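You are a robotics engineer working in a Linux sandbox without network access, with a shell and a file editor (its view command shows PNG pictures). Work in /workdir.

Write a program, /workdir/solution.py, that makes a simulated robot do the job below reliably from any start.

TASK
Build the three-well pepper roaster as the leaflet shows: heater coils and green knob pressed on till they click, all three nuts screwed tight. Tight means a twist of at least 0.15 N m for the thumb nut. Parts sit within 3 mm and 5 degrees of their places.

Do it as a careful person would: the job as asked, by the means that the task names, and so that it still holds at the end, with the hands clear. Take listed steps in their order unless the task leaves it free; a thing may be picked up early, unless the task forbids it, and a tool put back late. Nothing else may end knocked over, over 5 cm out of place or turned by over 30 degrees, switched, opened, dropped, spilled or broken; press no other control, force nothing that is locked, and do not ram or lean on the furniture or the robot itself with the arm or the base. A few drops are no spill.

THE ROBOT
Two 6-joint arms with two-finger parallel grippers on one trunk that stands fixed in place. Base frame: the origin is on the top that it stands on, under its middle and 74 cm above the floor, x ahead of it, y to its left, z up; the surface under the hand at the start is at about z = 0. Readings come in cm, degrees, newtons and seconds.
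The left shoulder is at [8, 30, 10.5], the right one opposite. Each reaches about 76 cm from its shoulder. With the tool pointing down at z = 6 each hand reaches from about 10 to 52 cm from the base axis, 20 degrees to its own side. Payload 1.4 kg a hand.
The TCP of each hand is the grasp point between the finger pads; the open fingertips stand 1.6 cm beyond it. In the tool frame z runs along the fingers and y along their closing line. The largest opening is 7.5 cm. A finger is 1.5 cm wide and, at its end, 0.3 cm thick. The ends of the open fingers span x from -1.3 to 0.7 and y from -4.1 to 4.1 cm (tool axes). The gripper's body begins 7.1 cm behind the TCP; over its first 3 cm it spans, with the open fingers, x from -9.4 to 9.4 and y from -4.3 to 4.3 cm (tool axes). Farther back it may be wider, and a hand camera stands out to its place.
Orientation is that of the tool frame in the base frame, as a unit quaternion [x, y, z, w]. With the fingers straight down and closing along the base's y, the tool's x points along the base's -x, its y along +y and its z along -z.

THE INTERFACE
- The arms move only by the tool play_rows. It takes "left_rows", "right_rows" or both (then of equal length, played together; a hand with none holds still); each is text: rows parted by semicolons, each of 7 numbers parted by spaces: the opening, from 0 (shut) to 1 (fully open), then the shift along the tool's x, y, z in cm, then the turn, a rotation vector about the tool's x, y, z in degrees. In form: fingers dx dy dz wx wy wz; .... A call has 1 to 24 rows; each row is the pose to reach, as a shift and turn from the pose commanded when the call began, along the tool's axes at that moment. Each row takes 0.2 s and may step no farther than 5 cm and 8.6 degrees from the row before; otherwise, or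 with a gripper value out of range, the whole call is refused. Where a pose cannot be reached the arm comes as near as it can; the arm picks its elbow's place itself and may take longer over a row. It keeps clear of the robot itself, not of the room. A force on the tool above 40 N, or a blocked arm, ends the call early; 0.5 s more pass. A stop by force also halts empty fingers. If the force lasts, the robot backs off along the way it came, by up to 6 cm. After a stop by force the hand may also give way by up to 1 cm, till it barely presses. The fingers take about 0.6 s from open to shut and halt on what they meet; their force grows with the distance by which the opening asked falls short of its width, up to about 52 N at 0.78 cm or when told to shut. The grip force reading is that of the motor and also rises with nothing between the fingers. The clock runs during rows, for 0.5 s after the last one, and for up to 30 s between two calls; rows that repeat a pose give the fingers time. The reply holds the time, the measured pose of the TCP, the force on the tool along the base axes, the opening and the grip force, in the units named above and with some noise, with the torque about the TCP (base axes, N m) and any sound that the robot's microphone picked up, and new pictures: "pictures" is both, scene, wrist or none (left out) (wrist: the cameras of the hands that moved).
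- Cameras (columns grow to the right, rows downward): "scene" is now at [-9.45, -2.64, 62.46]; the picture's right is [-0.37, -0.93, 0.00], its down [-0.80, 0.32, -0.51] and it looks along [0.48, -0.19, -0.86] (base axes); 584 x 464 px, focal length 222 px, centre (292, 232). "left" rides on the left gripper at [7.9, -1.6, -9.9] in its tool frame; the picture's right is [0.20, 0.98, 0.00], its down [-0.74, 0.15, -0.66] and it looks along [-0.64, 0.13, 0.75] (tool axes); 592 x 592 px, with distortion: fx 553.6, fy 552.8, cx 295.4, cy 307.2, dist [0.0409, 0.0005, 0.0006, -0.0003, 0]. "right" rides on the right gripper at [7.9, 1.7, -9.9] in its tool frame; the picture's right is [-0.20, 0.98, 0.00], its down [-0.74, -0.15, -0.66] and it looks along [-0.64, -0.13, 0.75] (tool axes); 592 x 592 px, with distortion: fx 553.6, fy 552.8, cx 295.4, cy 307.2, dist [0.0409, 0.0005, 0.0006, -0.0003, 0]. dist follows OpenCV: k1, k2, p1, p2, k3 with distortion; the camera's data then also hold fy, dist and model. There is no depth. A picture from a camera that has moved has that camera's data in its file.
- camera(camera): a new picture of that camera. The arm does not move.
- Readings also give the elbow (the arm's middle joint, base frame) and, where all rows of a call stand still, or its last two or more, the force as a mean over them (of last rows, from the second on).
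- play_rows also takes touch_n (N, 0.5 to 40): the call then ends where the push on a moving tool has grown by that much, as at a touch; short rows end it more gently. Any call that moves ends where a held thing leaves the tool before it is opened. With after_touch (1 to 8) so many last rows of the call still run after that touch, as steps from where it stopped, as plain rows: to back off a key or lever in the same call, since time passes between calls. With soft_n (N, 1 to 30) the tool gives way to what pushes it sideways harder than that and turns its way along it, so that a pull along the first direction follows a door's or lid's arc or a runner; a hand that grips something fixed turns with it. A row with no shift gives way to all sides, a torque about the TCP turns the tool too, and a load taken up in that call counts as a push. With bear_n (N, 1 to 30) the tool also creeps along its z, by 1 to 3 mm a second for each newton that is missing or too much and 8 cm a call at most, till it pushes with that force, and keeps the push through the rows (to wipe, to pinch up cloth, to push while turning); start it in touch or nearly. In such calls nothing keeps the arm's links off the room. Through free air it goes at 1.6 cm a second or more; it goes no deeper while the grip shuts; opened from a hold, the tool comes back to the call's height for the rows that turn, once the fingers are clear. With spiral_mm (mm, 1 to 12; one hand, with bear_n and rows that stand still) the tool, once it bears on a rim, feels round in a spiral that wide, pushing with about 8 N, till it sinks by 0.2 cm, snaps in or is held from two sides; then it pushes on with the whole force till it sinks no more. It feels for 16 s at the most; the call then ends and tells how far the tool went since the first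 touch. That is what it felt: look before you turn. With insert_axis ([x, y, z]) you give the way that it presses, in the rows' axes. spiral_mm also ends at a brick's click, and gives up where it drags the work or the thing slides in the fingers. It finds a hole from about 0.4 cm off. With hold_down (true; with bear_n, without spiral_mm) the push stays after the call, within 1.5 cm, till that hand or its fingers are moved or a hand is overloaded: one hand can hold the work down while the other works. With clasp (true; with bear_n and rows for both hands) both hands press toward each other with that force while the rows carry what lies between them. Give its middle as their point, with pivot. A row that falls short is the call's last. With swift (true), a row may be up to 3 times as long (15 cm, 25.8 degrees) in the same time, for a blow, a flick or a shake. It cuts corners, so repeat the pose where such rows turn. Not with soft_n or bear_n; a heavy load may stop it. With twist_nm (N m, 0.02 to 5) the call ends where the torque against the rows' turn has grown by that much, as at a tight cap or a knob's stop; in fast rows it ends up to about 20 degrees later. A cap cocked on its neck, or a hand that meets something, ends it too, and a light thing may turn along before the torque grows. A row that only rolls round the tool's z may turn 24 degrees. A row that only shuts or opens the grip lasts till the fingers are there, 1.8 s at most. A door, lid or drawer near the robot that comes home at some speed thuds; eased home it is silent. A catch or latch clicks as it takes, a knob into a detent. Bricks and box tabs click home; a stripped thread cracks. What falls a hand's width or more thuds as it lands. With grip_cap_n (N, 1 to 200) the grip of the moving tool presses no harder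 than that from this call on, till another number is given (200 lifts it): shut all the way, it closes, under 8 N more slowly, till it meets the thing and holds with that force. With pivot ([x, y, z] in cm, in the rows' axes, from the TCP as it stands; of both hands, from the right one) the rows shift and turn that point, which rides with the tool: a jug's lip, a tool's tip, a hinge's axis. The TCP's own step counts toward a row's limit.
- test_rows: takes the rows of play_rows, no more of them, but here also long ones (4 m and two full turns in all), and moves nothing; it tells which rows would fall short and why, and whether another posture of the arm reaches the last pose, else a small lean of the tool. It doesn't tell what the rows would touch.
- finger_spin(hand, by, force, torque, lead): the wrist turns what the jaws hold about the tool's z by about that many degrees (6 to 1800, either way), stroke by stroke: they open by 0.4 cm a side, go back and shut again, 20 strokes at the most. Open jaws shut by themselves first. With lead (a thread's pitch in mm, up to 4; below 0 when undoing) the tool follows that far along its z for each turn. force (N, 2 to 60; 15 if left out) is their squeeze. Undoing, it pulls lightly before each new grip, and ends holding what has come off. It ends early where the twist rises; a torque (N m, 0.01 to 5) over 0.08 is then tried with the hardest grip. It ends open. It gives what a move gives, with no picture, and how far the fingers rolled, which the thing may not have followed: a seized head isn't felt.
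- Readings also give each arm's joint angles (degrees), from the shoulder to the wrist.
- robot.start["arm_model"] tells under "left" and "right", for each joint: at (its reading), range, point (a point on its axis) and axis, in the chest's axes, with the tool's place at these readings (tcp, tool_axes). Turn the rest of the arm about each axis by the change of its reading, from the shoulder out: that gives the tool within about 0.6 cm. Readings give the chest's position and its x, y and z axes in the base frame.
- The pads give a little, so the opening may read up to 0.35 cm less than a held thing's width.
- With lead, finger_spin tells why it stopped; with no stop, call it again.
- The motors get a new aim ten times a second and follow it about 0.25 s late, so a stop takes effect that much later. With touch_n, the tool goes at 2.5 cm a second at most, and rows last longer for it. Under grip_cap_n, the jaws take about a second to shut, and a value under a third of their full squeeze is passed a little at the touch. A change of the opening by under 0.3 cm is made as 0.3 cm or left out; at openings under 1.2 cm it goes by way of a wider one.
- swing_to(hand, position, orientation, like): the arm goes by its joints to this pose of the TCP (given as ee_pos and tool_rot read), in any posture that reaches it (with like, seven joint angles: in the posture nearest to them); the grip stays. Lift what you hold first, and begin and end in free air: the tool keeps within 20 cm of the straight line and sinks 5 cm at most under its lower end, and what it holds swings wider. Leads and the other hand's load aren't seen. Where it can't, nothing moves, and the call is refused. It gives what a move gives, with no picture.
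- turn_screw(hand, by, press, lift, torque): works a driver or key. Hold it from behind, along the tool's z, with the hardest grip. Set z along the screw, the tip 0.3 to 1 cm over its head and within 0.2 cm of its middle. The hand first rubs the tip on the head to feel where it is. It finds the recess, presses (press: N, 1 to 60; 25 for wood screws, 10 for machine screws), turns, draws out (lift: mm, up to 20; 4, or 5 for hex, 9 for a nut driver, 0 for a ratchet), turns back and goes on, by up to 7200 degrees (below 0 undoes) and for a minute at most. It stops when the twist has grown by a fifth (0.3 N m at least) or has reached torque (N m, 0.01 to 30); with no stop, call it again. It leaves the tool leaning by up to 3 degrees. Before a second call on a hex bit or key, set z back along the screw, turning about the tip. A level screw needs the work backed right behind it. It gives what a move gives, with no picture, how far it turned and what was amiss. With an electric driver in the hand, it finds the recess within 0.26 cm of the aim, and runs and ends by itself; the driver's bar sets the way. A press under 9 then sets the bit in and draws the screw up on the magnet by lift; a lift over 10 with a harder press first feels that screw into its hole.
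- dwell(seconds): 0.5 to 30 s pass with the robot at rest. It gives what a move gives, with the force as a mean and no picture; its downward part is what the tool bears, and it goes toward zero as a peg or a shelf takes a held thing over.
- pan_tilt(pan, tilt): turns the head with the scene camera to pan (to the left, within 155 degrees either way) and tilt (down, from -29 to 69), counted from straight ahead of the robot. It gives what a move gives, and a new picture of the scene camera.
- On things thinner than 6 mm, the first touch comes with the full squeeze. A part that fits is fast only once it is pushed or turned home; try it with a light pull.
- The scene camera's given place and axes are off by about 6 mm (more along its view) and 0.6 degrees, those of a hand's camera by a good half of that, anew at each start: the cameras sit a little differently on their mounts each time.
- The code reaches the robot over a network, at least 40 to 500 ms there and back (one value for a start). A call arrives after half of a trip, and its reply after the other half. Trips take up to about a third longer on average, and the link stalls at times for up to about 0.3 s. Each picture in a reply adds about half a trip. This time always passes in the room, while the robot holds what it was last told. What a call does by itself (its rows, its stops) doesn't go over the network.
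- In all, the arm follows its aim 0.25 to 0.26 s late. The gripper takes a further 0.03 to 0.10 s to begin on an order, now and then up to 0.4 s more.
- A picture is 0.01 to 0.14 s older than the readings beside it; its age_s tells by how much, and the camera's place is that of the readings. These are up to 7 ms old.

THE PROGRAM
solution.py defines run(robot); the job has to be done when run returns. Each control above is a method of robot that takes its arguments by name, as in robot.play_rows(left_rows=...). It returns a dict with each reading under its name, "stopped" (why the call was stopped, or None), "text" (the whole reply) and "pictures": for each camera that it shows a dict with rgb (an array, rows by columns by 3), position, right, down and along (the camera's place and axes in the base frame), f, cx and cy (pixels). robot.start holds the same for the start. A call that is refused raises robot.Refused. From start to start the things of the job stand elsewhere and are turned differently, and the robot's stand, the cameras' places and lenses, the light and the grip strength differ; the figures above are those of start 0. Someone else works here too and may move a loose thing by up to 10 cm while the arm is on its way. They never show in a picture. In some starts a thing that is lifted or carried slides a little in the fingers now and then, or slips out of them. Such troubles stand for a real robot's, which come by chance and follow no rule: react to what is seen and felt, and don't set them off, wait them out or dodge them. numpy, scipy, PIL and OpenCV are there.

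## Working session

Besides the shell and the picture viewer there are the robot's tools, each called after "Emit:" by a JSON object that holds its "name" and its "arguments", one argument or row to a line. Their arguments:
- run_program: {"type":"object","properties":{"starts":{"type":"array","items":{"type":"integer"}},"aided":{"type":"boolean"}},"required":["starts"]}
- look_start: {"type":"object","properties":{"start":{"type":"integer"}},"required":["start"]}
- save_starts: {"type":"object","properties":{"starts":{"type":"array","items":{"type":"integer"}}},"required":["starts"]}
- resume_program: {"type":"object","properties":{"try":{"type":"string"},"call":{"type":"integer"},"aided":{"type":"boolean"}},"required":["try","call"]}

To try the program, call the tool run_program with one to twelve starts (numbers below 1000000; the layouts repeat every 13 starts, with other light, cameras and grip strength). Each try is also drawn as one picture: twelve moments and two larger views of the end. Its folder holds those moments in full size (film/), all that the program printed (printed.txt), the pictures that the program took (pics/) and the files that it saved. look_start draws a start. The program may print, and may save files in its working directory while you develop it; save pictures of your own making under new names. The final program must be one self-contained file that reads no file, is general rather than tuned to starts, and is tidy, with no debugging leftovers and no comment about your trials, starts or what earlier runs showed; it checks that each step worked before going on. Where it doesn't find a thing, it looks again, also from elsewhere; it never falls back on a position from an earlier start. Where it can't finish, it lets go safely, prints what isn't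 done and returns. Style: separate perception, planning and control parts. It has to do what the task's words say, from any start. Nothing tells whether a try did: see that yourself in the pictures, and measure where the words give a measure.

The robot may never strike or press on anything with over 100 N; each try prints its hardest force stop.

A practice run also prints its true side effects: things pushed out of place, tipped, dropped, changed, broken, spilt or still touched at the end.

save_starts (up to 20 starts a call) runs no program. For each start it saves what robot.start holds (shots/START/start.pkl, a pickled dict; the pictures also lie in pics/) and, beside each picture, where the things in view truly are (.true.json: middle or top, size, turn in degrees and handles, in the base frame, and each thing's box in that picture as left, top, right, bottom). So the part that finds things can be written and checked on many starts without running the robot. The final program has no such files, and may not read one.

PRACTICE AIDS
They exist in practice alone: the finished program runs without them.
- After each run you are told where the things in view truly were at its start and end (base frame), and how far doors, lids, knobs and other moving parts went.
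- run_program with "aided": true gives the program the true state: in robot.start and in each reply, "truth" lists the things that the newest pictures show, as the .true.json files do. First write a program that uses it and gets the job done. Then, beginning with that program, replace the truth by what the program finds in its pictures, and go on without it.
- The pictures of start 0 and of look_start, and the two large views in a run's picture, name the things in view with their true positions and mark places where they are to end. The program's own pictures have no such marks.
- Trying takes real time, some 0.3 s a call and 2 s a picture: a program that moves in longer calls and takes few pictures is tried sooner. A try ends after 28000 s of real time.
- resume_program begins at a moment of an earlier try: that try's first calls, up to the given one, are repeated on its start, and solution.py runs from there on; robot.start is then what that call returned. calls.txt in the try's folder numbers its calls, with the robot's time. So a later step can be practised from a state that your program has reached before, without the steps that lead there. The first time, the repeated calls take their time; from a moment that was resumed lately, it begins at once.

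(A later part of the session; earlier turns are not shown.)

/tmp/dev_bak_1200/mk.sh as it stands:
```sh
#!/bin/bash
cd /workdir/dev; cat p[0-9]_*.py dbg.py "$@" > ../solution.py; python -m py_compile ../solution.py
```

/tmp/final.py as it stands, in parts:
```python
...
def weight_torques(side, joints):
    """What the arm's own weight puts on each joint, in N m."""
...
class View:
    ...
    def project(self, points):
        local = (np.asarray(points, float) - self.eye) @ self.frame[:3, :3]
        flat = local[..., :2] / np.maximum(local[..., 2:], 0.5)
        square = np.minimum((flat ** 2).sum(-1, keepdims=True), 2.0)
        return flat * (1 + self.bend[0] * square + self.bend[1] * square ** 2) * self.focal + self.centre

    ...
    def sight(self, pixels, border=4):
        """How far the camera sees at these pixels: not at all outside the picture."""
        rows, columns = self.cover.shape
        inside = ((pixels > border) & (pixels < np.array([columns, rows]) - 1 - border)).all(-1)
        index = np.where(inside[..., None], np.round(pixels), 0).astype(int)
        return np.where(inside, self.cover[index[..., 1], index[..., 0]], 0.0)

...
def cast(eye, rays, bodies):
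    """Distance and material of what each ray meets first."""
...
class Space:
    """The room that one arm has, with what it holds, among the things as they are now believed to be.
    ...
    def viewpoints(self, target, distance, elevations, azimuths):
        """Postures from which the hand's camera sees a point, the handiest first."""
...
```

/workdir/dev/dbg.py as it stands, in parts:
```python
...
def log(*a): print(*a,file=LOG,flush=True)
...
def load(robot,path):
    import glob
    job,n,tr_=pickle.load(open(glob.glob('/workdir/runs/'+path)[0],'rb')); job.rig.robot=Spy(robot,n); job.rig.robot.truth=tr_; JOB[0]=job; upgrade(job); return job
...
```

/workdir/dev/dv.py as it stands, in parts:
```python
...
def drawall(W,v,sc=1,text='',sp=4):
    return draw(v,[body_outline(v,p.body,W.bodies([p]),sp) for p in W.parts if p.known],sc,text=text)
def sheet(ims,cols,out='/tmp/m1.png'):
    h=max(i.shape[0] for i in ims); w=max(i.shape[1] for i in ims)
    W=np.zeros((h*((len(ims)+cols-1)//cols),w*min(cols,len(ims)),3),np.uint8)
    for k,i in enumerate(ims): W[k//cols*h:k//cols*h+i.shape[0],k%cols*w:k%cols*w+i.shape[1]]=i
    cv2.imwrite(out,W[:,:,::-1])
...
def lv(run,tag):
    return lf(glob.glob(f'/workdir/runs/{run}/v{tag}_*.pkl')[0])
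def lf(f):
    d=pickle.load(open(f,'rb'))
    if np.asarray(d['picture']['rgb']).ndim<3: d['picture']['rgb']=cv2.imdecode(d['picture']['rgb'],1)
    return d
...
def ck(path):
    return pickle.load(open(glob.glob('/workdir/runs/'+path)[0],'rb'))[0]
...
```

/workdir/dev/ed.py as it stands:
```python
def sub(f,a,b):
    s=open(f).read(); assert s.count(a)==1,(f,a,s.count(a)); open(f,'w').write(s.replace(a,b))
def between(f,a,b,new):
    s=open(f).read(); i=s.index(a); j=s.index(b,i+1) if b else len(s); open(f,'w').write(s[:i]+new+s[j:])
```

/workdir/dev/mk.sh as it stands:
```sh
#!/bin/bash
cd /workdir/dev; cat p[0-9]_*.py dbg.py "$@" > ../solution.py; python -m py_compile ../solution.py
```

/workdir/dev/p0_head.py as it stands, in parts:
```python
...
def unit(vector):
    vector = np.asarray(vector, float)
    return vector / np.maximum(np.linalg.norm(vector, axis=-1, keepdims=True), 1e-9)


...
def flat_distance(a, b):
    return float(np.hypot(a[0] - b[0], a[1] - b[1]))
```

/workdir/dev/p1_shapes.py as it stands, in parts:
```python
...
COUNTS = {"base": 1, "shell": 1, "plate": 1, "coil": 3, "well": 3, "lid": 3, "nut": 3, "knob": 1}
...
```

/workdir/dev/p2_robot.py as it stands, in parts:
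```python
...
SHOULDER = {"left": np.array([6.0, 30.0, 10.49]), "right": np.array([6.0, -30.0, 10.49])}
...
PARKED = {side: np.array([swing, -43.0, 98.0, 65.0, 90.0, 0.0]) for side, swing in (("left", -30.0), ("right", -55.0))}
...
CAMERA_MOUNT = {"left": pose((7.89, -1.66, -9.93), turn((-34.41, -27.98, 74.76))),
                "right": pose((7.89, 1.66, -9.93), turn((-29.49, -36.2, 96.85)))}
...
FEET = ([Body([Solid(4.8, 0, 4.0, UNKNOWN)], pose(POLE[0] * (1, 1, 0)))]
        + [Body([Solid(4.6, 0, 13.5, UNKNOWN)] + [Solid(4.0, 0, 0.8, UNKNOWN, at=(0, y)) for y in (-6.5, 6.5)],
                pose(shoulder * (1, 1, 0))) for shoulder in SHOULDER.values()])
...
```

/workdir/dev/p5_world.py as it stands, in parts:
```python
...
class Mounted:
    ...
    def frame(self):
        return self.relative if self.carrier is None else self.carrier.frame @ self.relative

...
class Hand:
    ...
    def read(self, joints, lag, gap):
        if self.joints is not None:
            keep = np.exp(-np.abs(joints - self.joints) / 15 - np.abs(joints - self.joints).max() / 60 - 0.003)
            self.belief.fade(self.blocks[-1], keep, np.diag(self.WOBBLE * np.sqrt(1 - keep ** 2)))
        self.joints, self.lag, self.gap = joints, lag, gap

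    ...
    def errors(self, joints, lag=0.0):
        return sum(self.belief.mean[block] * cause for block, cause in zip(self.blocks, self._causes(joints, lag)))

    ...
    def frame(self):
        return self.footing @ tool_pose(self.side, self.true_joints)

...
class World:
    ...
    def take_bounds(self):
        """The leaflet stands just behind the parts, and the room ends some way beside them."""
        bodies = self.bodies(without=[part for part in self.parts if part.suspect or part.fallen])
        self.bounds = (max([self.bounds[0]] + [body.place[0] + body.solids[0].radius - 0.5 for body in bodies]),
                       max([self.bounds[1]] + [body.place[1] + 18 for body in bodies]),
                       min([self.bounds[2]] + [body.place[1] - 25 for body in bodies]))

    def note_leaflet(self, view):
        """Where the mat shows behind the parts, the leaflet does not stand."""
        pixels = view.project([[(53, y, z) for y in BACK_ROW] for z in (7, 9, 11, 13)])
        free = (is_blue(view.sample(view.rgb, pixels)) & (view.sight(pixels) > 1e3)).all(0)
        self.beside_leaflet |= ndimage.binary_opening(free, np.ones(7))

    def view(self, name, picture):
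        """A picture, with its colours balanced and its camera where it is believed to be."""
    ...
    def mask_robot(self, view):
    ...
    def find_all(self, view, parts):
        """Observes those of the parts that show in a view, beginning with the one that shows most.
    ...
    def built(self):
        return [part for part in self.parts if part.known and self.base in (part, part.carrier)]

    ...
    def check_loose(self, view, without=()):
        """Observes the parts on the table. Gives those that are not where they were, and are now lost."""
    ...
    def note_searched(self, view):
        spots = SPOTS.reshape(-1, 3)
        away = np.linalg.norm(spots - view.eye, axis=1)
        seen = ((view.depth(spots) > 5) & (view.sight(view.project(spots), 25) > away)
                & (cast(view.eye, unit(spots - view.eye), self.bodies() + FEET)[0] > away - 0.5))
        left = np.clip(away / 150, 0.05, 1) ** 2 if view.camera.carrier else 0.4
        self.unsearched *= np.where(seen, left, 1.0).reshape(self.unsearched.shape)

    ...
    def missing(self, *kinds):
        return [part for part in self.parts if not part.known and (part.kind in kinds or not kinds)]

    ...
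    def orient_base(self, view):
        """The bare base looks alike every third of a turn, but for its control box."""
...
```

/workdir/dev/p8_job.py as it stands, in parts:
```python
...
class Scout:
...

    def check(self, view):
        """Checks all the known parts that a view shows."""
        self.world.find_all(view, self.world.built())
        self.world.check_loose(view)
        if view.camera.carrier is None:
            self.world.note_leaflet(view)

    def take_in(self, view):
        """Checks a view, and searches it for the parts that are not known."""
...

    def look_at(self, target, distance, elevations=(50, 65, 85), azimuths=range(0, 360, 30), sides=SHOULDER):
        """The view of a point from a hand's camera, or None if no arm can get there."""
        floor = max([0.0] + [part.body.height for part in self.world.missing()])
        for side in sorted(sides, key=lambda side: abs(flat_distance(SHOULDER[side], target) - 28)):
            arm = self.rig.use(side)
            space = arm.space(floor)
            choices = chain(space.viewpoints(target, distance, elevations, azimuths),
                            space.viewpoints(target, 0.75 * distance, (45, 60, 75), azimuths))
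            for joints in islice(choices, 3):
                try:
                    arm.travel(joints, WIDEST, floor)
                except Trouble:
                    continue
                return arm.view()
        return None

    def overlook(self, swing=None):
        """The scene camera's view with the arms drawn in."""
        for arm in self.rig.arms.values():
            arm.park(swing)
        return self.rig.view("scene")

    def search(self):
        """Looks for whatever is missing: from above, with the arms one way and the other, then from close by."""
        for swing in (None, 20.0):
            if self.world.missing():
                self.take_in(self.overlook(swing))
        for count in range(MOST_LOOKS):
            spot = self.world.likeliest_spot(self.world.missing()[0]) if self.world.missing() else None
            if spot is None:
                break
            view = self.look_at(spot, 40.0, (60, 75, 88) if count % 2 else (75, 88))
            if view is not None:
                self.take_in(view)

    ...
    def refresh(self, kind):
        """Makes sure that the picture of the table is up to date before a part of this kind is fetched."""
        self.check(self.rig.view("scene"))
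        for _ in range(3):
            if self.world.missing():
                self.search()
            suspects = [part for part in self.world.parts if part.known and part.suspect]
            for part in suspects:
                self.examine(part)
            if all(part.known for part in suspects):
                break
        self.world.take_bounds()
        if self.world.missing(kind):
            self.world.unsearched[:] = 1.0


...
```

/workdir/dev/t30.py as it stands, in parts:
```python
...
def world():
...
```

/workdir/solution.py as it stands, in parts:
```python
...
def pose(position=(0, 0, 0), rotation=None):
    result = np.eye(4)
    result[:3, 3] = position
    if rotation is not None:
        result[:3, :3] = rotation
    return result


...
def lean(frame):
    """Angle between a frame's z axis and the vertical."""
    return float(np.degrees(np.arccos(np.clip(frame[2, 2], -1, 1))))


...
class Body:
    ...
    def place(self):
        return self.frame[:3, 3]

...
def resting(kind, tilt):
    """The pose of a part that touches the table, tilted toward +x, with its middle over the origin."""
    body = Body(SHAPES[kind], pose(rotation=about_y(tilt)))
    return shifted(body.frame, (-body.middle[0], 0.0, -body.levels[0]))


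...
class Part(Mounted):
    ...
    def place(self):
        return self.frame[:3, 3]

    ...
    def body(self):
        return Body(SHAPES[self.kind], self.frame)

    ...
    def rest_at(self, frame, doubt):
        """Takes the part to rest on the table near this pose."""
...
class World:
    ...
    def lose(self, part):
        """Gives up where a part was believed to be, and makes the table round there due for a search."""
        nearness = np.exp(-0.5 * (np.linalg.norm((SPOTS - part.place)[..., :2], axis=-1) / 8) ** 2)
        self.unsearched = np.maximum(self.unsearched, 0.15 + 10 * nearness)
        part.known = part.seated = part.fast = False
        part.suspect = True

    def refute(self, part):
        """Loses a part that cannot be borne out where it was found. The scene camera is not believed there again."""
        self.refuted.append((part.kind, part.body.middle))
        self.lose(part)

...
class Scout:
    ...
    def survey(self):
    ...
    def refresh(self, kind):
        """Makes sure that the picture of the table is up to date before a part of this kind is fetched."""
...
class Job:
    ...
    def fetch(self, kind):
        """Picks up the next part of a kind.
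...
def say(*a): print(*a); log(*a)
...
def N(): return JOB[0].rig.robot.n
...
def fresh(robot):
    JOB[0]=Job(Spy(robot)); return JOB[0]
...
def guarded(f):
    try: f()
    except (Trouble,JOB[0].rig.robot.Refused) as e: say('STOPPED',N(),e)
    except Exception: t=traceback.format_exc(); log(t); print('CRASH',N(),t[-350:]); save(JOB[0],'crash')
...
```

```bash
cd /workdir/dev; f=/workdir/runs/039_start25/log.txt; n=$(grep -n "left the tool" $f | head -1 | cut -d: -f1); awk -v n=$n 'NR>=n-25' $f | grep -v -E "^     [0-9]+_(scene|left|right) (base|coil|well|shell|plate|nut|knob)" | grep -v -E "CHECKPOINT|sweep" | cut -c1-175 | head -120
```

```text
     618_scene lid 0.90/68 [-0.17 -0.11  0.52  0.02 -0.23  0.  ]
     618_scene lid 0.84/63 [-0.18  0.17  0.49  0.02 -0.01 -0.  ]
     618_scene lid 0.91/69 [-0.14  0.01  0.23 -0.02 -0.04  0.  ]
[618 t=1694] pick nut [ 21.72 -37.56] right pitch 14 yaw -49 roll 0 merit 1.9 1.7
    [622] ease right miss 0.10 [0.3  0.27 0.02 0.02 0.1  0.22] F [0.7 1.3 0.3]
    [624] ease right miss 0.04 [-0.07  0.21 -0.05 -0.11 -0.09  0.03] F [-0.2 -0.7 -0.3]
  [627 t=1731] stopped in row 5 (right hand): the held thing left the tool; the commanded pose is now the measured one
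  [627 t=1731] recover [(0.0, [21.6, -37.3, 4.5])]
the right arm was stopped in row 5 (right hand): the held thing left the tool; the commanded pose is now the measured one
  [627] lose nut [ 21.89 -37.63   2.52]
     630_scene lid 0.91/69 [-0.18 -0.12  0.58 -0.02 -0.26  0.  ]
     630_scene lid 0.87/66 [-0.18  0.16  0.5   0.02 -0.24 -0.  ]
     630_scene lid 0.93/70 [-0.14  0.01  0.25 -0.05 -0.08  0.  ]
     632_scene lid 0.91/69 [-0.18 -0.12  0.56  0.01 -0.24  0.  ]
     632_scene lid 0.92/69 [-0.14  0.01  0.27 -0.09 -0.09  0.  ]
     632_scene lid 0.93/57 [-0.12  0.09  0.3  -0.14 -0.16 -0.  ]
  [634] look_at [ 21.55 -37.78   1.1 ] True []
  [634] identify nut True [ 21.82 -37.66   0.65] tilt 0 axis -147 
[634 t=1749] pick nut [ 21.82 -37.66] right pitch 7 yaw -43 roll 0 merit 2.2 1.5
    [638] ease right miss 0.09 [-0.11  0.49 -0.16  0.11 -0.36 -0.04] F [0.9 0.  0. ]
    [640] ease right miss 0.28 [-0.    0.07  0.15  0.36  0.24  0.14] F [-0.7  1.1 -0.5]
    [642] ease right miss 0.12 [ 0.16 -0.17  0.12  0.14  0.33  0.17] F [-1.8  1.3 -0.4]
  [645] picked gap 2.16 [-0.11  0.    0.01 -0.01 -0.02 -0.04]
    [648] ease right miss 0.19 [ 0.13  0.59  0.27 -0.03  0.14 -0.16] F [0.  0.3 0.4]
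    [649] ease right miss 0.12 [-0.03  0.06  0.21  0.07 -0.08  0.15] F [-1.8  0.  -1.7]
    [651] ease right miss 0.16 [ 0.02  0.06 -0.23 -0.14  0.04  0.07] F [-1.5 -0.5 -2.4]
    [652] ease right miss 0.13 [-0.09 -0.11 -0.18  0.24  0.14 -0.04] F [-1.9  0.6 -1.7]
    [653] ease right miss 0.01 [-0.07 -0.09  0.06 -0.06 -0.11 -0.12] F [ 0.  -1.3 -1.4]
    [655] ease right miss 0.10 [-0.03  0.29 -0.11 -0.06  0.04  0.27] F [ 1.2 -0.9 -0.4]
    [656] ease right miss 0.06 [ 0.02  0.38 -0.31  0.2   0.05  0.33] F [ 0.   0.8 -1.9]
   [656] sink nut gate 1.6 True from [-0.   -0.06  1.96] to [ 0.06  0.01  0.57  0.    0.26 -0.31] 
    [657] ease right miss 0.31 [-0.09 -0.21 -1.2   0.87 -0.07  0.23] F [ 1.3 -0.7  4. ]
   [657] thread at 0.56
  [660] fitted [-0.01  0.01  0.63] lean 0.0 
    [663] ease right miss 0.43 [-0.01  0.26 -0.3  -0.66  0.    0.07] F [-0.8 -0.3  0.4]
    [664] ease right miss 0.04 [-0.07 -0.15  0.08 -0.02 -0.12  0.15] F [-0.8  0.3 -0.4]
     772_scene lid 0.90/68 [-0.16 -0.11  0.52 -0.   -0.24  0.  ]
     772_scene lid 0.84/63 [-0.19  0.17  0.52 -0.02 -0.06 -0.  ]
     772_scene lid 0.91/69 [-0.16  0.01  0.29 -0.06 -0.11  0.  ]
[772 t=2091] pick lid [  9.57 -17.09] right pitch 7 yaw 39 roll 0 merit 2.5 1.8
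     774_right lid 0.86/168 [ 0.07  0.03 -0.04  0.02  0.09 -0.01]
     774_right lid 0.82/14 [ 0.1   0.   -0.01  0.01  0.02 -0.13]
    [775] ease right miss 0.34 [ 0.74  0.13  0.23 -0.91 -0.19 -0.17] F [ 0.7  0.  -2.7]
    [776] ease right miss 0.23 [ 0.04 -0.46 -0.31  0.07 -0.18  0.08] F [ 0.2 -0.9 -0.1]
    [777] ease right miss 0.11 [-0.15  0.37 -0.12  0.26  0.06 -0.04] F [ 0.6 -0.4  0.5]
     778_right lid 0.81/177 [ 0.06 -0.   -0.03  0.02  0.02 -0.01]
    [779] ease right miss 0.04 [-0.14 -0.06  0.05  0.08 -0.02  0.28] F [-0.9 -1.3 -0.6]
     780_right lid 0.76/161 [ 0.04 -0.   -0.03  0.03  0.06 -0.01]
     783_right lid 0.82/139 [ 0.01  0.01 -0.03  0.05  0.28 -0.  ]
  [783] picked gap 1.68 [-0.06 -0.    0.03 -0.21  0.05 -0.41]
     785_right lid 0.78/108 [ 0.11  0.05 -0.01  3.73 -8.2  -0.09]
  [785 t=2137] recover [(1.68, [27.7, -21.7, 20.4])]
the right arm is too short
  [786 t=2140] recover [(1.68, [27.6, -21.9, 21.8])]
the right arm cannot set the lid down
     788_right lid 0.81/149 [-0.    0.    0.02  0.06 -0.09 -0.  ]
    [790] ease right miss 0.18 [ 0.08 -0.29  0.11  0.08 -0.23  0.15] F [-0.3 -2.  -1.4]
    [792] ease right miss 0.14 [ 0.05 -0.05 -0.48  0.57  0.26  0.01] F [-0.5  1.   1.1]
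  [794] put down lid [25.05  6.98  1.61] tilt 0
     795_scene lid 0.91/68 [-0.18 -0.11  0.54  0.03 -0.09  0.  ]
     795_scene lid 0.90/68 [-0.24  0.    0.45 -0.13 -0.    0.  ]
     795_scene lid 0.94/33 [-0.26 -0.16 -0.04  0.23 -0.19  0.02]
  [799] look_at [24.81  6.84  1.61] True []
     799_left lid 0.81/122 [-0.11  0.17  0.01  0.09  0.47 -0.02]
  [799] identify lid True [24.79  7.    1.61] tilt 0 axis -24 
[800 t=2188] pick lid [18.86 -2.49] right pitch 14 yaw 64 roll 0 merit 2.8 2.2
     803_right lid 0.87/157 [0.04 0.09 0.01 0.   0.08 0.  ]
     803_right lid 0.87/92 [ 0.1  -0.04 -0.01 -0.09  0.08 -0.05]
    [804] ease right miss 0.15 [ 0.29 -0.04  0.13 -0.38  0.12 -0.07] F [-0.3 -0.7  0.3]
     805_right lid 0.83/183 [ 0.13  0.   -0.02 -0.08 -0.08 -0.07]
     805_right lid 0.86/102 [ 0.07 -0.02 -0.01 -0.02  0.08 -0.05]
    [806] ease right miss 0.16 [ 0.04  0.02  0.28 -0.07  0.07  0.1 ] F [-0.3 -0.8 -0.8]
     807_right lid 0.74/152 [-0.02  0.05  0.01  0.03 -0.04  0.02]
     807_right lid 0.79/106 [-0.01  0.02 -0.01  0.03  0.13  0.01]
     811_right lid 0.73/122 [ 0.01  0.02 -0.04  0.04  0.06 -0.  ]
  [811] picked gap 1.68 [-0.2   0.   -0.06 -0.08 -0.29 -0.1 ]
     813_right lid 0.82/126 [ 0.01  0.   -0.01  0.08  0.08  0.  ]
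    [814] ease right miss 0.08 [-0.66 -0.26  0.16 -0.02 -0.79 -0.53] F [-0.5 -0.1 -2.2]
     815_right lid 0.63/78 [ 0.   -0.   -0.    0.02  0.    0.  ]
    [816] ease right miss 0.05 [ 0.19  0.3  -0.38  0.27  0.27  0.34] F [ 0.8 -1.6  0.4]
     817_right lid 0.60/66 [-0.   -0.    0.    0.01 -0.03  0.  ]
    [818] ease right miss 0.09 [-0.1  -0.1  -0.22  0.07  0.01  0.04] F [-1.2 -0.1 -2. ]
   [818] sink lid gate 0.7 True from [ 0.04 -0.02  1.1 ] to [ 0.06 -0.02  0.04  0.09 -0.23 -0.13] 
     821_right lid 0.85/114 [ 0.04  0.    0.02  0.08  0.   -0.01]
  [821] fitted [0.02 0.   0.03] lean 0.0 
     822_scene lid 0.50/15 [ 0.09 -0.03 -0.1  -0.2   0.01 -0.  ]
     822_scene lid 0.90/68 [-0.16 -0.1   0.51 -0.02 -0.22  0.  ]
     822_scene lid 0.93/70 [-0.1  -0.07  0.09  0.04  0.03  0.  ]
[822 t=2240] pick lid [24.88  6.98] right pitch 21 yaw 60 roll 0 merit 2.8 2.2
     824_right lid 0.89/176 [ 0.2   0.05  0.03  0.04  0.06 -0.1 ]
    [825] ease right miss 0.68 [ 0.29 -0.74  0.14 -1.27 -0.13  0.  ] F [-1.1 -1.4  1.1]
    [826] ease right miss 0.05 [ 0.03  0.13 -0.04  0.09  0.13  0.24] F [-0.8 -0.4  0.3]
     827_right lid 0.88/187 [ 0.04  0.02 -0.03 -0.09  0.12 -0.02]
    [828] ease right miss 0.11 [-0.    0.31  0.03 -0.09 -0.03 -0.15] F [-1.3 -1.4 -0.7]
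     829_right lid 0.74/154 [ 0.03 -0.   -0.   -0.09 -0.   -0.01]
     833_right lid 0.78/135 [ 0.01  0.02 -0.03 -0.17  0.21 -0.  ]
  [833] picked gap 1.68 [-0.1  -0.   -0.16 -0.01 -0.01  0.17]
     835_right lid 0.76/34 [ 0.02  0.01  0.    0.07  0.04 -0.02]
     835_right lid 0.79/121 [ 0.02  0.   -0.01  0.05 -0.03 -0.  ]
    [836] ease right miss 0.52 [-0.03 -0.35  0.5   0.   -1.59 -0.71] F [-0.7 -0.2 -1.5]
    [837] ease right miss 0.13 [ 0.   -0.1  -0.2   0.35  0.13 -0.03] F [-0.9 -0.3 -2.1]
     838_right lid 0.71/40 [-0.   -0.01 -0.01  0.06 -0.02  0.  ]
     838_right lid 0.68/93 [ 0.   -0.   -0.   -0.01 -0.05  0.  ]
    [839] ease right miss 0.11 [ 0.28 -0.36  0.18 -0.24  0.13  0.43] F [ 0.  -1.2 -0.1]
    [840] ease right miss 0.18 [-0.03  0.16 -0.04 -0.27  0.19 -0.11] F [-1.7  0.4 -1.6]
    [841] ease right miss 0.08 [-0.3   0.01 -0.11 -0.06 -0.25 -0.15] F [-0.8  0.7 -1.6]
    [842] ease right miss 0.03 [ 0.12  0.06 -0.08  0.11  0.17  0.29] F [-0.5  0.1 -1. ]
     843_right lid 0.69/32 [-0.01  0.01 -0.01  0.04 -0.06  0.01]
     843_right lid 0.57/71 [ 0.   -0.   -0.   -0.01 -0.05  0.  ]
    [844] ease right miss 0.11 [ 0.03  0.05 -0.26  0.42 -0.06  0.07] F [-1.  -0.6 -1.4]
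   [844] sink lid gate 0.7 True from [-0.01 -0.03  1.06] to [-0.1   0.03 -0.02  0.08  0.21 -0.02] 
     847_right lid 0.74/45 [ 0.   -0.01 -0.01  0.07  0.02  0.  ]
     847_right lid 0.73/92 [-0.1   0.01 -0.02 -0.02 -0.19 -0.03]
  [847] fitted [-0.05  0.   -0.04] lean 0.1 
     848_scene lid 0.66/25 [ 0.13 -0.06 -0.17 -0.2   0.04 -0.  ]
     848_scene lid 0.49/13 [ 0.05 -0.05 -0.09  0.14 -0.11 -0.  ]
     848_scene lid 0.90/68 [-0.18 -0.12  0.57 -0.   -0.28  0.  ]
[848 t=2316] pick lid [ 9.05 10.32] right pitch 14 yaw -260 roll 0 merit 2.8 2.3
     851_right lid 0.82/153 [-0.08  0.16  0.03 -0.01  0.03  0.06]
    [853] ease right miss 0.33 [ 0.28  0.86 -0.14  0.15  0.06 -0.  ] F [ 0.7  0.  -1.1]
```

```bash
cd /workdir/dev; f=/workdir/runs/039_start40/log.txt; n=$(grep -n "do not get round" $f | head -1 | cut -d: -f1); awk -v n=$n 'NR>=n-45 && NR<=n+3' $f | grep -E "pick|ease|recover|round|stopped" | cut -c1-190; grep -n -E "look_at|survey|identify|lose" /workdir/runs/039_start43/log.txt | cut -c1-150 | head -30
```

```text
    [45] ease left miss 0.12 [-0.08 -0.17  0.48 -0.3   0.09  0.01] F [-4.6  6.6 -4.5]
    [46] ease left miss 0.08 [ 0.06 -0.23  0.09 -0.01  0.19  0.05] F [-3.3  4.8 -4.3]
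    [47] ease left miss 0.10 [ 0.06  0.01 -0.4   0.3  -0.02 -0.02] F [-6.2  7.5 -5.5]
    [49] ease left miss 0.08 [ 0.08  0.13 -0.58  0.46  0.11  0.02] F [ 1.2 -0.4  1. ]
[59 t=190] pick coil [32.03 12.83] right pitch 21 yaw 56 roll 0 merit 2.7 2.0
    [64] ease right miss 0.37 [-0.12  0.08 -0.4  -0.46 -0.45 -0.06] F [-3.1 -4.2 -1.6]
    [65] ease right miss 0.09 [-0.11  0.05 -0.38  0.26 -0.13 -0.02] F [-1.3 -3.  -0.8]
    [68] ease right miss 0.53 [ 0.02  0.88  0.52 -0.29 -0.17 -0.04] F [-0.7 -0.9 -1. ]
    [70] ease right miss 0.63 [ 0.01  1.13  0.49 -0.22 -0.18 -0.09] F [2.1 1.8 0.8]
    [71] ease right miss 0.45 [ 0.    1.07 -0.03  0.05 -0.15 -0.01] F [-0.9 -1.2 -1.6]
  [71 t=228] recover [(7.5, [31.8, 12.4, 6.1])]
the fingers do not get round the coil
37:  [10] look_at [11.  39.   0.7] False ['lid']
38:  [12] look_at [45.  35.   0.7] True ['lid']
46:  [13] look_at [ 11.  -39.    0.7] False ['lid']
47:  [15] look_at [29.  55.   0.7] True ['lid']
50:  [16] look_at [11.  37.   0.7] False ['lid']
51:  [18] look_at [ 21.  -13.    0.7] True ['lid']
57:  [20] look_at [ 25.  -55.    0.7] True ['lid']
63:  [23] look_at [45.  13.   0.7] True ['lid']
71:  [27] look_at [ 47.  -33.    0.7] True ['lid']
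75:  [31] look_at [ 11.  -33.    0.7] True ['lid']
82:  [33] look_at [17.   7.   0.7] True ['lid']
88:  [35] look_at [45.  49.   0.7] True ['lid']
92:  [37] look_at [31.91  5.05  6.  ] True ['lid']
99:  [40] look_at [31.9   5.03  6.  ] True ['lid']
105:  survey t=138 missing ['lid'] 
106:CHECKPOINT survey call 40 t 138.2
158:  [48] look_at [11.  41.   0.7] False ['lid']
159:  [50] look_at [ 9.  51.   0.7] True ['lid']
```

```bash
cd /workdir/dev; cat > t35.py <<'E'
from dv import *
import re
rows=[]
for d in sorted(glob.glob('/workdir/runs/03[79]_*')):
    P={p[0]:p for p in pickle.load(open(d+'/plays.pkl','rb'))}
    for l in open(d+'/log.txt'):
        m=re.match(r'\s+\[(\d+)\] ease (\w+) miss (\S+) \[(.*?)\] F',l)
        if m and int(m[1]) in P:
            p=P[int(m[1])]; e=np.array(m[4].split(),float)
            rows.append((d[-14:],m[2],float(m[3]),e,weight_torques(m[2],p[4]),p[2],p[4]-p[3][-1]))
E_=np.array([r[3] for r in rows]); T=np.abs(np.array([r[4] for r in rows])); M=np.array([r[2] for r in rows]); free=np.array([r[5] is None for r in rows])
print(len(rows))
for j in (1,2):
    print('joint',j+1)
    edges=np.quantile(T[:,j],[0,.2,.4,.6,.8,.9,.96,1])
    for a,b in zip(edges,edges[1:]):
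        s=(T[:,j]>=a)&(T[:,j]<=b)
        print('  torque %.1f-%.1f n=%d  |err| median %.2f p90 %.2f  >0.8: %.1f%%  miss>0.45 %.1f%%'%(a,b,s.sum(),np.median(abs(E_[s,j])),np.quantile(abs(E_[s,j]),.9),100*np.mean(abs(E_[s,j])>.8),100*np.mean(M[s]>.45)))
for run in sorted({r[0] for r in rows}):
    for side in ('left','right'):
        s=np.array([r[0]==run and r[1]==side for r in rows])&(T[:,1]>8)
        if s.sum()>12: print(run,side,s.sum(),'J2 p80 %.2f'%np.quantile(abs(E_[s,1]),.8),end=' | ')
E
python t35.py
```

```text
3409
joint 2
  torque 0.0-2.9 n=682  |err| median 0.17 p90 0.49  >0.8: 2.8%  miss>0.45 4.3%
  torque 2.9-5.3 n=682  |err| median 0.13 p90 0.40  >0.8: 1.3%  miss>0.45 3.4%
  torque 5.3-6.9 n=681  |err| median 0.18 p90 0.57  >0.8: 1.8%  miss>0.45 2.9%
  torque 6.9-9.4 n=682  |err| median 0.18 p90 0.57  >0.8: 2.8%  miss>0.45 3.5%
  torque 9.4-10.3 n=341  |err| median 0.21 p90 0.66  >0.8: 6.7%  miss>0.45 3.2%
  torque 10.3-12.4 n=204  |err| median 0.32 p90 1.02  >0.8: 20.1%  miss>0.45 13.7%
  torque 12.4-13.2 n=137  |err| median 0.42 p90 1.03  >0.8: 19.7%  miss>0.45 18.2%
joint 3
  torque 3.1-5.7 n=682  |err| median 0.13 p90 0.43  >0.8: 2.8%  miss>0.45 4.4%
  torque 5.7-5.9 n=682  |err| median 0.15 p90 0.43  >0.8: 1.9%  miss>0.45 2.8%
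  torque 5.9-6.0 n=681  |err| median 0.17 p90 0.53  >0.8: 4.4%  miss>0.45 4.3%
  torque 6.0-6.1 n=682  |err| median 0.18 p90 0.56  >0.8: 4.0%  miss>0.45 4.3%
  torque 6.1-6.3 n=341  |err| median 0.26 p90 0.65  >0.8: 5.0%  miss>0.45 5.3%
  torque 6.3-6.4 n=204  |err| median 0.19 p90 0.58  >0.8: 3.9%  miss>0.45 7.8%
  torque 6.4-6.6 n=137  |err| median 0.27 p90 0.75  >0.8: 8.8%  miss>0.45 13.9%
ns/037_start25 right 32 J2 p80 0.63 | ns/037_start26 right 30 J2 p80 0.49 | ns/037_start27 left 25 J2 p80 0.55 | ns/037_start27 right 31 J2 p80 0.43 | ns/037_start28 right 22 J2 p80 0.37 | ns/037_start30 left 42 J2 p80 0.36 | ns/037_start30 right 25 J2 p80 0.50 | ns/037_start32 left 25 J2 p80 0.63 | ns/037_start32 right 18 J2 p80 0.80 | ns/037_start33 right 26 J2 p80 0.63 | ns/037_start34 left 62 J2 p80 0.42 | ns/037_start34 right 24 J2 p80 0.45 | ns/037_start35 right 32 J2 p80 0.79 | ns/037_start36 left 36 J2 p80 0.48 | ns/037_start36 right 20 J2 p80 0.69 | ns/037_start37 left 38 J2 p80 0.55 | ns/037_start37 right 43 J2 p80 0.35 | ns/037_start43 left 47 J2 p80 0.62 | ns/037_start43 right 36 J2 p80 0.36 | ns/039_start25 right 42 J2 p80 0.79 | ns/039_start40 left 25 J2 p80 0.39 | ns/039_start40 right 33 J2 p80 0.84 | ns/039_start43 left 37 J2 p80 0.30 | ns/039_start43 right 21 J2 p80 0.66 | ns/039_start45 left 28 J2 p80 0.44 | ns/039_start45 right 21 J2 p80 0.42 | ns/039_start49 left 28 J2 p80 0.48 | ns/039_start49 right 24 J2 p80 0.48 | ns/039_start53 left 33 J2 p80 0.46 | ns/039_start53 right 28 J2 p80 0.75 | 
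```

```bash
cd /workdir/dev; ls /workdir/runs/039_start43/v0[0-5]*scene.pkl; python - <<'E'
from dv import *
fs=sorted(glob.glob('/workdir/runs/039_start43/v0[0-5]*scene.pkl'))[:4]
ims=[]
for f in fs:
    d=lf(f); W=d['world']; v=W.view('scene',d['picture']); W.mask_robot(v)
    im=drawall(W,v,1,f[-14:]); p=v.project(np.array([13.6,41.5,1.6])).astype(int); cv2.circle(im,tuple(int(x) for x in p),14,(255,0,0),1); ims.append(im)
sheet(ims,2)
E
```

```text
/workdir/runs/039_start43/v005_scene.pkl
/workdir/runs/039_start43/v008_scene.pkl
/workdir/runs/039_start43/v041_scene.pkl
/workdir/runs/039_start43/v043_scene.pkl
/workdir/runs/039_start43/v046_scene.pkl
```

View /tmp/m1.png

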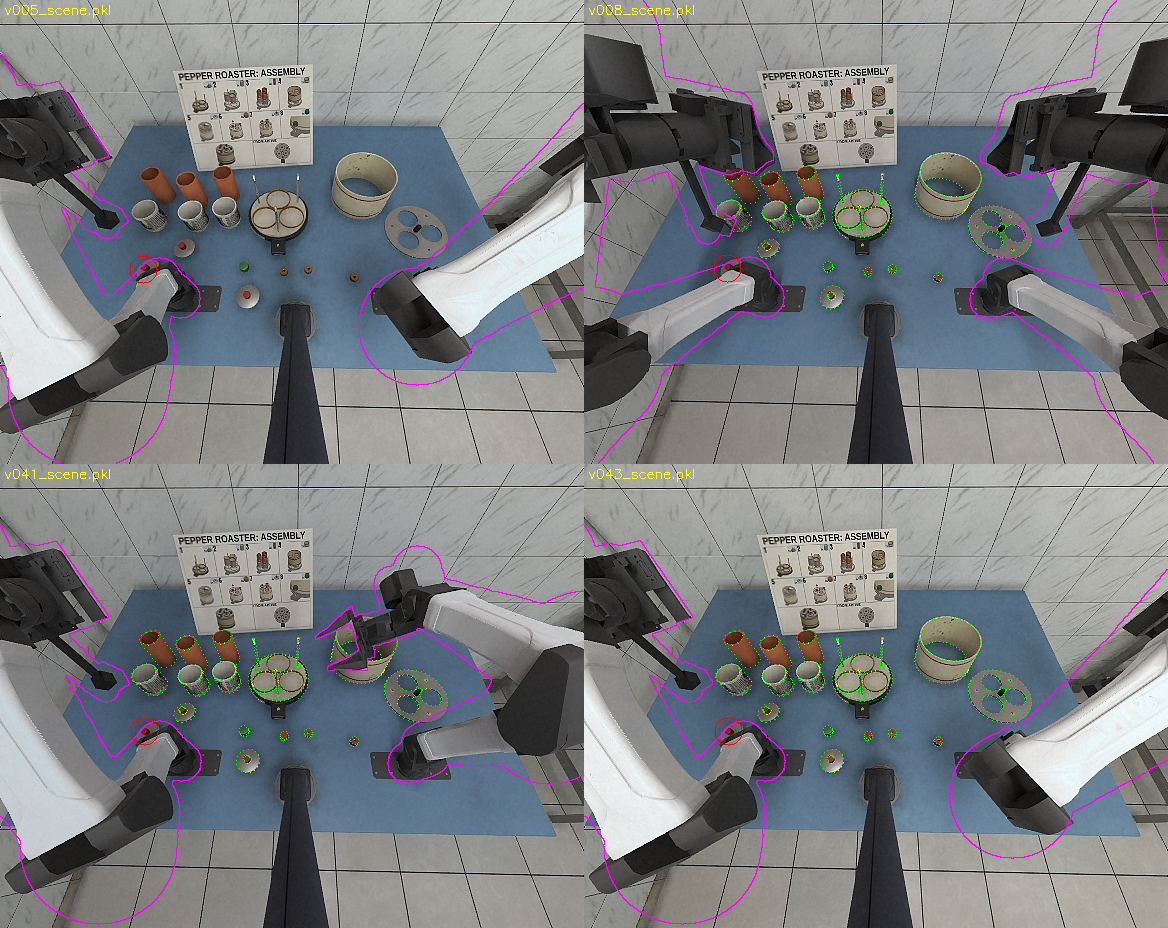

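```bash
cd /workdir/dev; cat > t36.py <<'E'
from dv import *
job=ck('039_start43/ck_survey.pkl'); W=job.world
pic=lv('039_start43','012')['picture']
for s,h in W.hands.items(): h.read(PARKED[s].copy(),np.zeros(6),7.5)
def first(target,el,floor):
    for side in sorted(SHOULDER,key=lambda side: abs(flat_distance(SHOULDER[side],target)-28)):
        sp=Space(W,side,None,floor=floor); az=range(0,360,30)
        for j in islice(chain(sp.viewpoints(target,40,el,az),sp.viewpoints(target,30,(45,60,75),az)),1): return side,j
def sees(side,j,spot):
    h=W.hands[side]; h.joints=j-h.errors(j); v=W.view(side,pic); v.frame=h.frame@CAMERA_MOUNT[side]; W.mask_robot(v); h.joints=PARKED[side].copy()
    away=np.linalg.norm(spot-v.eye); return bool(v.sight(v.project(spot),25)>away and cast(v.eye,unit(spot-v.eye)[None],FEET)[0][0]>away-.5)
for xy in ((11,39),(11,-39),(11,37),(13.6,41.5),(7,43),(7,-43),(14,-36),(13,-31),(9,-47),(15,-42)):
    spot=np.array([*xy,.7]); near=min(SHOULDER.values(),key=lambda s:flat_distance(s,spot)); out=unit((spot-near)*(1,1,0)); o=[]
    for way in (0,6,12):
        f=first(spot+way*out,(75,88),3.2); o.append('-' if f is None else '%s:%s'%(f[0][0],sees(*f,spot)))
    print(xy,o,flush=True)
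E
time python t36.py
```

```text
(11, 39) ['-', '-', 'l:False']
(11, -39) ['-', '-', 'r:True']
(11, 37) ['-', '-', 'l:True']
(13.6, 41.5) ['-', 'l:True', 'l:True']
(7, 43) ['-', 'l:True', 'l:True']
(7, -43) ['-', 'r:True', 'r:False']
(14, -36) ['-', '-', 'r:True']
(13, -31) ['-', '-', 'r:True']
(9, -47) ['r:True', 'r:True', 'r:False']
(15, -42) ['-', 'r:True', 'r:True']
real	0m3.573s
user	0m5.574s
sys	0m0.195s
```

```bash
cd /workdir/dev; python - <<'E'
from ed import *
between('p8_job.py','''    def check(self, view):''','''    def look_at(self''','''    def take_in(self, view, crowded=False):
        """Checks all the known parts that a view shows, and searches it for the others.

        A lost part may lie any way round, and is too easily mistaken in a view that is `crowded` by an arm.
        """
        self.world.find_all(view, self.world.built())
        self.world.check_loose(view)
        for kind in COUNTS:
            if not (crowded and any(part.suspect for part in self.world.missing(kind))):
                self.world.search(view, kind)
        if len(self.world.built()) == 1:
            self.world.orient_base(view)
        self.world.take_bounds()
        self.world.note_searched(view)
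        if view.camera.carrier is None:
            self.world.note_leaflet(view)

''')
sub('p8_job.py','''        self.check(self.rig.view("scene"))
''','''        self.take_in(self.rig.view("scene"), crowded=True)
''')
sub('p8_job.py','''    def overlook(self, swing=None):''','''    def look_round(self, spot, elevations):
        """A wide view of the table round a spot, or None. Close to a shoulder, the camera has to aim farther out."""
        shoulder = min(SHOULDER.values(), key=partial(flat_distance, spot))
        targets = [spot + way * unit((spot - shoulder) * (1, 1, 0)) for way in (0, 6, 9, 12)]
        return next(filter(None, (self.look_at(target, 40.0, elevations) for target in targets)), None)

    def overlook(self, swing=None):''')
sub('p8_job.py','view = self.look_at(spot, 40.0, (60, 75, 88) if count % 2 else (75, 88))','view = self.look_round(spot, (60, 75, 88) if count % 2 else (75, 88))')
E
python unused.py; diff <(cat bak/final1/p[0-9]_*.py) <(cat p[0-9]_*.py)
```

```text
def run
undefined []
long lines 0 130
5a6
> from functools import partial
993c994
<         self.unsearched, self.vacated = np.ones(SPOTS.shape[:2]), []
---
>         self.unsearched, self.refuted = np.ones(SPOTS.shape[:2]), []
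1116d1116
<         self.vacated.append((part.kind, part.body.middle))
1121a1122,1126
>     def refute(self, part):
>         """Loses a part that cannot be borne out where it was found. The scene camera is not believed there again."""
>         self.refuted.append((part.kind, part.body.middle))
>         self.lose(part)
> 
1204c1209
<         A place from which such a part was lost is believed again only from a hand's camera.
---
>         From afar, the leaflet and the robot's feet can pass for fallen parts, so those count only within the bounds.
1206c1211
<         missing = self.missing(kind)
---
>         missing, afar = self.missing(kind), view.camera.carrier is None
1209,1214c1214,1224
<         barred = [place for lost, place in self.vacated if lost == kind and view.camera.carrier is None]
<         likely = [found for tilt in missing[0].tilts for found in
<                   likely_poses(view, kind, tilt, lambda places: self.free_for(missing[0], places), len(missing) + 3)]
<         for _, frame in sorted(likely, key=lambda found: -found[0]):
<             place = Body(SHAPES[kind], frame).middle * (1, 1, 0)
<             if missing and self.free_for(missing[0], place) and all(flat_distance(place, old) > 1.5 for old in barred):
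---
> 
>         def room(tilt, places):
>             return self.free_for(missing[0], places) & (self.within_bounds(places, -1.0, 0.0) if tilt and afar else True)
>         barred = [place for other, place in self.refuted if other == kind and afar]
>         likely = [(score, tilt, frame, Body(SHAPES[kind], frame).middle * (1, 1, 0)) for tilt in missing[0].tilts
>                   for score, frame in likely_poses(view, kind, tilt, partial(room, tilt), len(missing) + 3)]
>         likely = [found for found in likely if all(flat_distance(found[3], place) > 1.5 for place in barred)]
>         for _, tilt, frame, place in sorted(likely, key=lambda found: -found[0]):
>             if missing and self.free_for(missing[0], place):
>                 rivals = [rival for _, other, rival, spot in likely
>                           if other != tilt and flat_distance(spot, place) < 1 + missing[0].body.height / 2]
1216c1226
<                 self._try_at(view, missing[0], [frame @ pose(rotation=about_z(yaw)) for yaw in yaws])
---
>                 self._try_at(view, missing[0], [frame @ pose(rotation=about_z(yaw)) for yaw in yaws] + rivals)
1220c1230
<         """Tells from a close view how a suspect part rests, about where it is believed to be. Else it is lost.
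---
>         """Tells from a close view how a suspect part rests, about where it is believed to be. Else it is refuted.
1230c1240
<             return self.lose(part)
---
>             return self.refute(part)
2019,2020c2029,2033
<     def take_in(self, view):
<         """Checks all the known parts that a view shows, and searches it for the others."""
---
>     def take_in(self, view, crowded=False):
>         """Checks all the known parts that a view shows, and searches it for the others.
> 
>         A lost part may lie any way round, and is too easily mistaken in a view that is `crowded` by an arm.
>         """
2024c2037,2038
<             self.world.search(view, kind)
---
>             if not (crowded and any(part.suspect for part in self.world.missing(kind))):
>                 self.world.search(view, kind)
2047a2062,2067
>     def look_round(self, spot, elevations):
>         """A wide view of the table round a spot, or None. Close to a shoulder, the camera has to aim farther out."""
>         shoulder = min(SHOULDER.values(), key=partial(flat_distance, spot))
>         targets = [spot + way * unit((spot - shoulder) * (1, 1, 0)) for way in (0, 6, 9, 12)]
>         return next(filter(None, (self.look_at(target, 40.0, elevations) for target in targets)), None)
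> 
2063c2083
<             view = self.look_at(spot, 40.0, (60, 75, 88) if count % 2 else (75, 88))
---
>             view = self.look_round(spot, (60, 75, 88) if count % 2 else (75, 88))
2110c2130
<         self.take_in(self.rig.view("scene"))
---
>         self.take_in(self.rig.view("scene"), crowded=True)
2118a2139
>         self.world.take_bounds()
2431c2452
<         If it cannot even be taken, its nearest neighbour is moved away.
---
>         If it cannot even be taken, its nearest neighbour is moved away, and if that fails too, it is searched for anew.
2443a2465,2466
>             if part.carrier is None:
>                 self.world.refute(part)
```

```bash
cd /workdir/dev; cat > x11.py <<'E'
def run(robot):
    job=fresh(robot)
    def f():
        W=job.world; job.scout.survey(); say('survey call',N(),'missing',[p.kind for p in W.missing()])
        out=[]
        for kind in ('lid','nut','well','knob'):
            ps=[p for p in W.parts if p.kind==kind and p.known]
            p=min(ps,key=lambda p:min(flat_distance(p.place,s) for s in SHOULDER.values())) if kind!='well' else ps[0]
            was=p.place.copy(); n=N(); W.refute(p)
            for k in range(3):
                job.scout.refresh(kind)
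                if p.known: break
            out.append('%s %s off %.1f tilt %.0f (%d calls)'%(kind,p.known,flat_distance(p.body.middle,was),lean(p.frame),N()-n))
        say('; '.join(out))
        k=next(p for p in W.parts if p.kind=='knob'); was=k.place.copy()
        W.lose(k); k.rest_at(pose((57,W.base.place[1]+5,0))@resting('knob',180),0.5); k.suspect=False
        W.check_loose=lambda *a,**kw: []
        W.neighbours=lambda p: []
        try: job.fetch('knob'); say('fetched?!')
        except Trouble as e: say('phantom:',e,'known',k.known)
        del W.check_loose, W.neighbours
        W.refuted=[r for r in W.refuted if flat_distance(r[1],was)>2]
        job.scout.refresh('knob'); say('then',k.known,'off %.1f tilt %.0f'%(flat_distance(k.body.middle,was),lean(k.frame)))
    import builtins
    _d=pickle.dump
    def safe(o,fh):
        try: _d(o,fh)
        except Exception: pass
    pickle.dump=safe
    guarded(f); guarded(job.wind_up)
E
./mk.sh x11.py && echo built
```

```text
built
```

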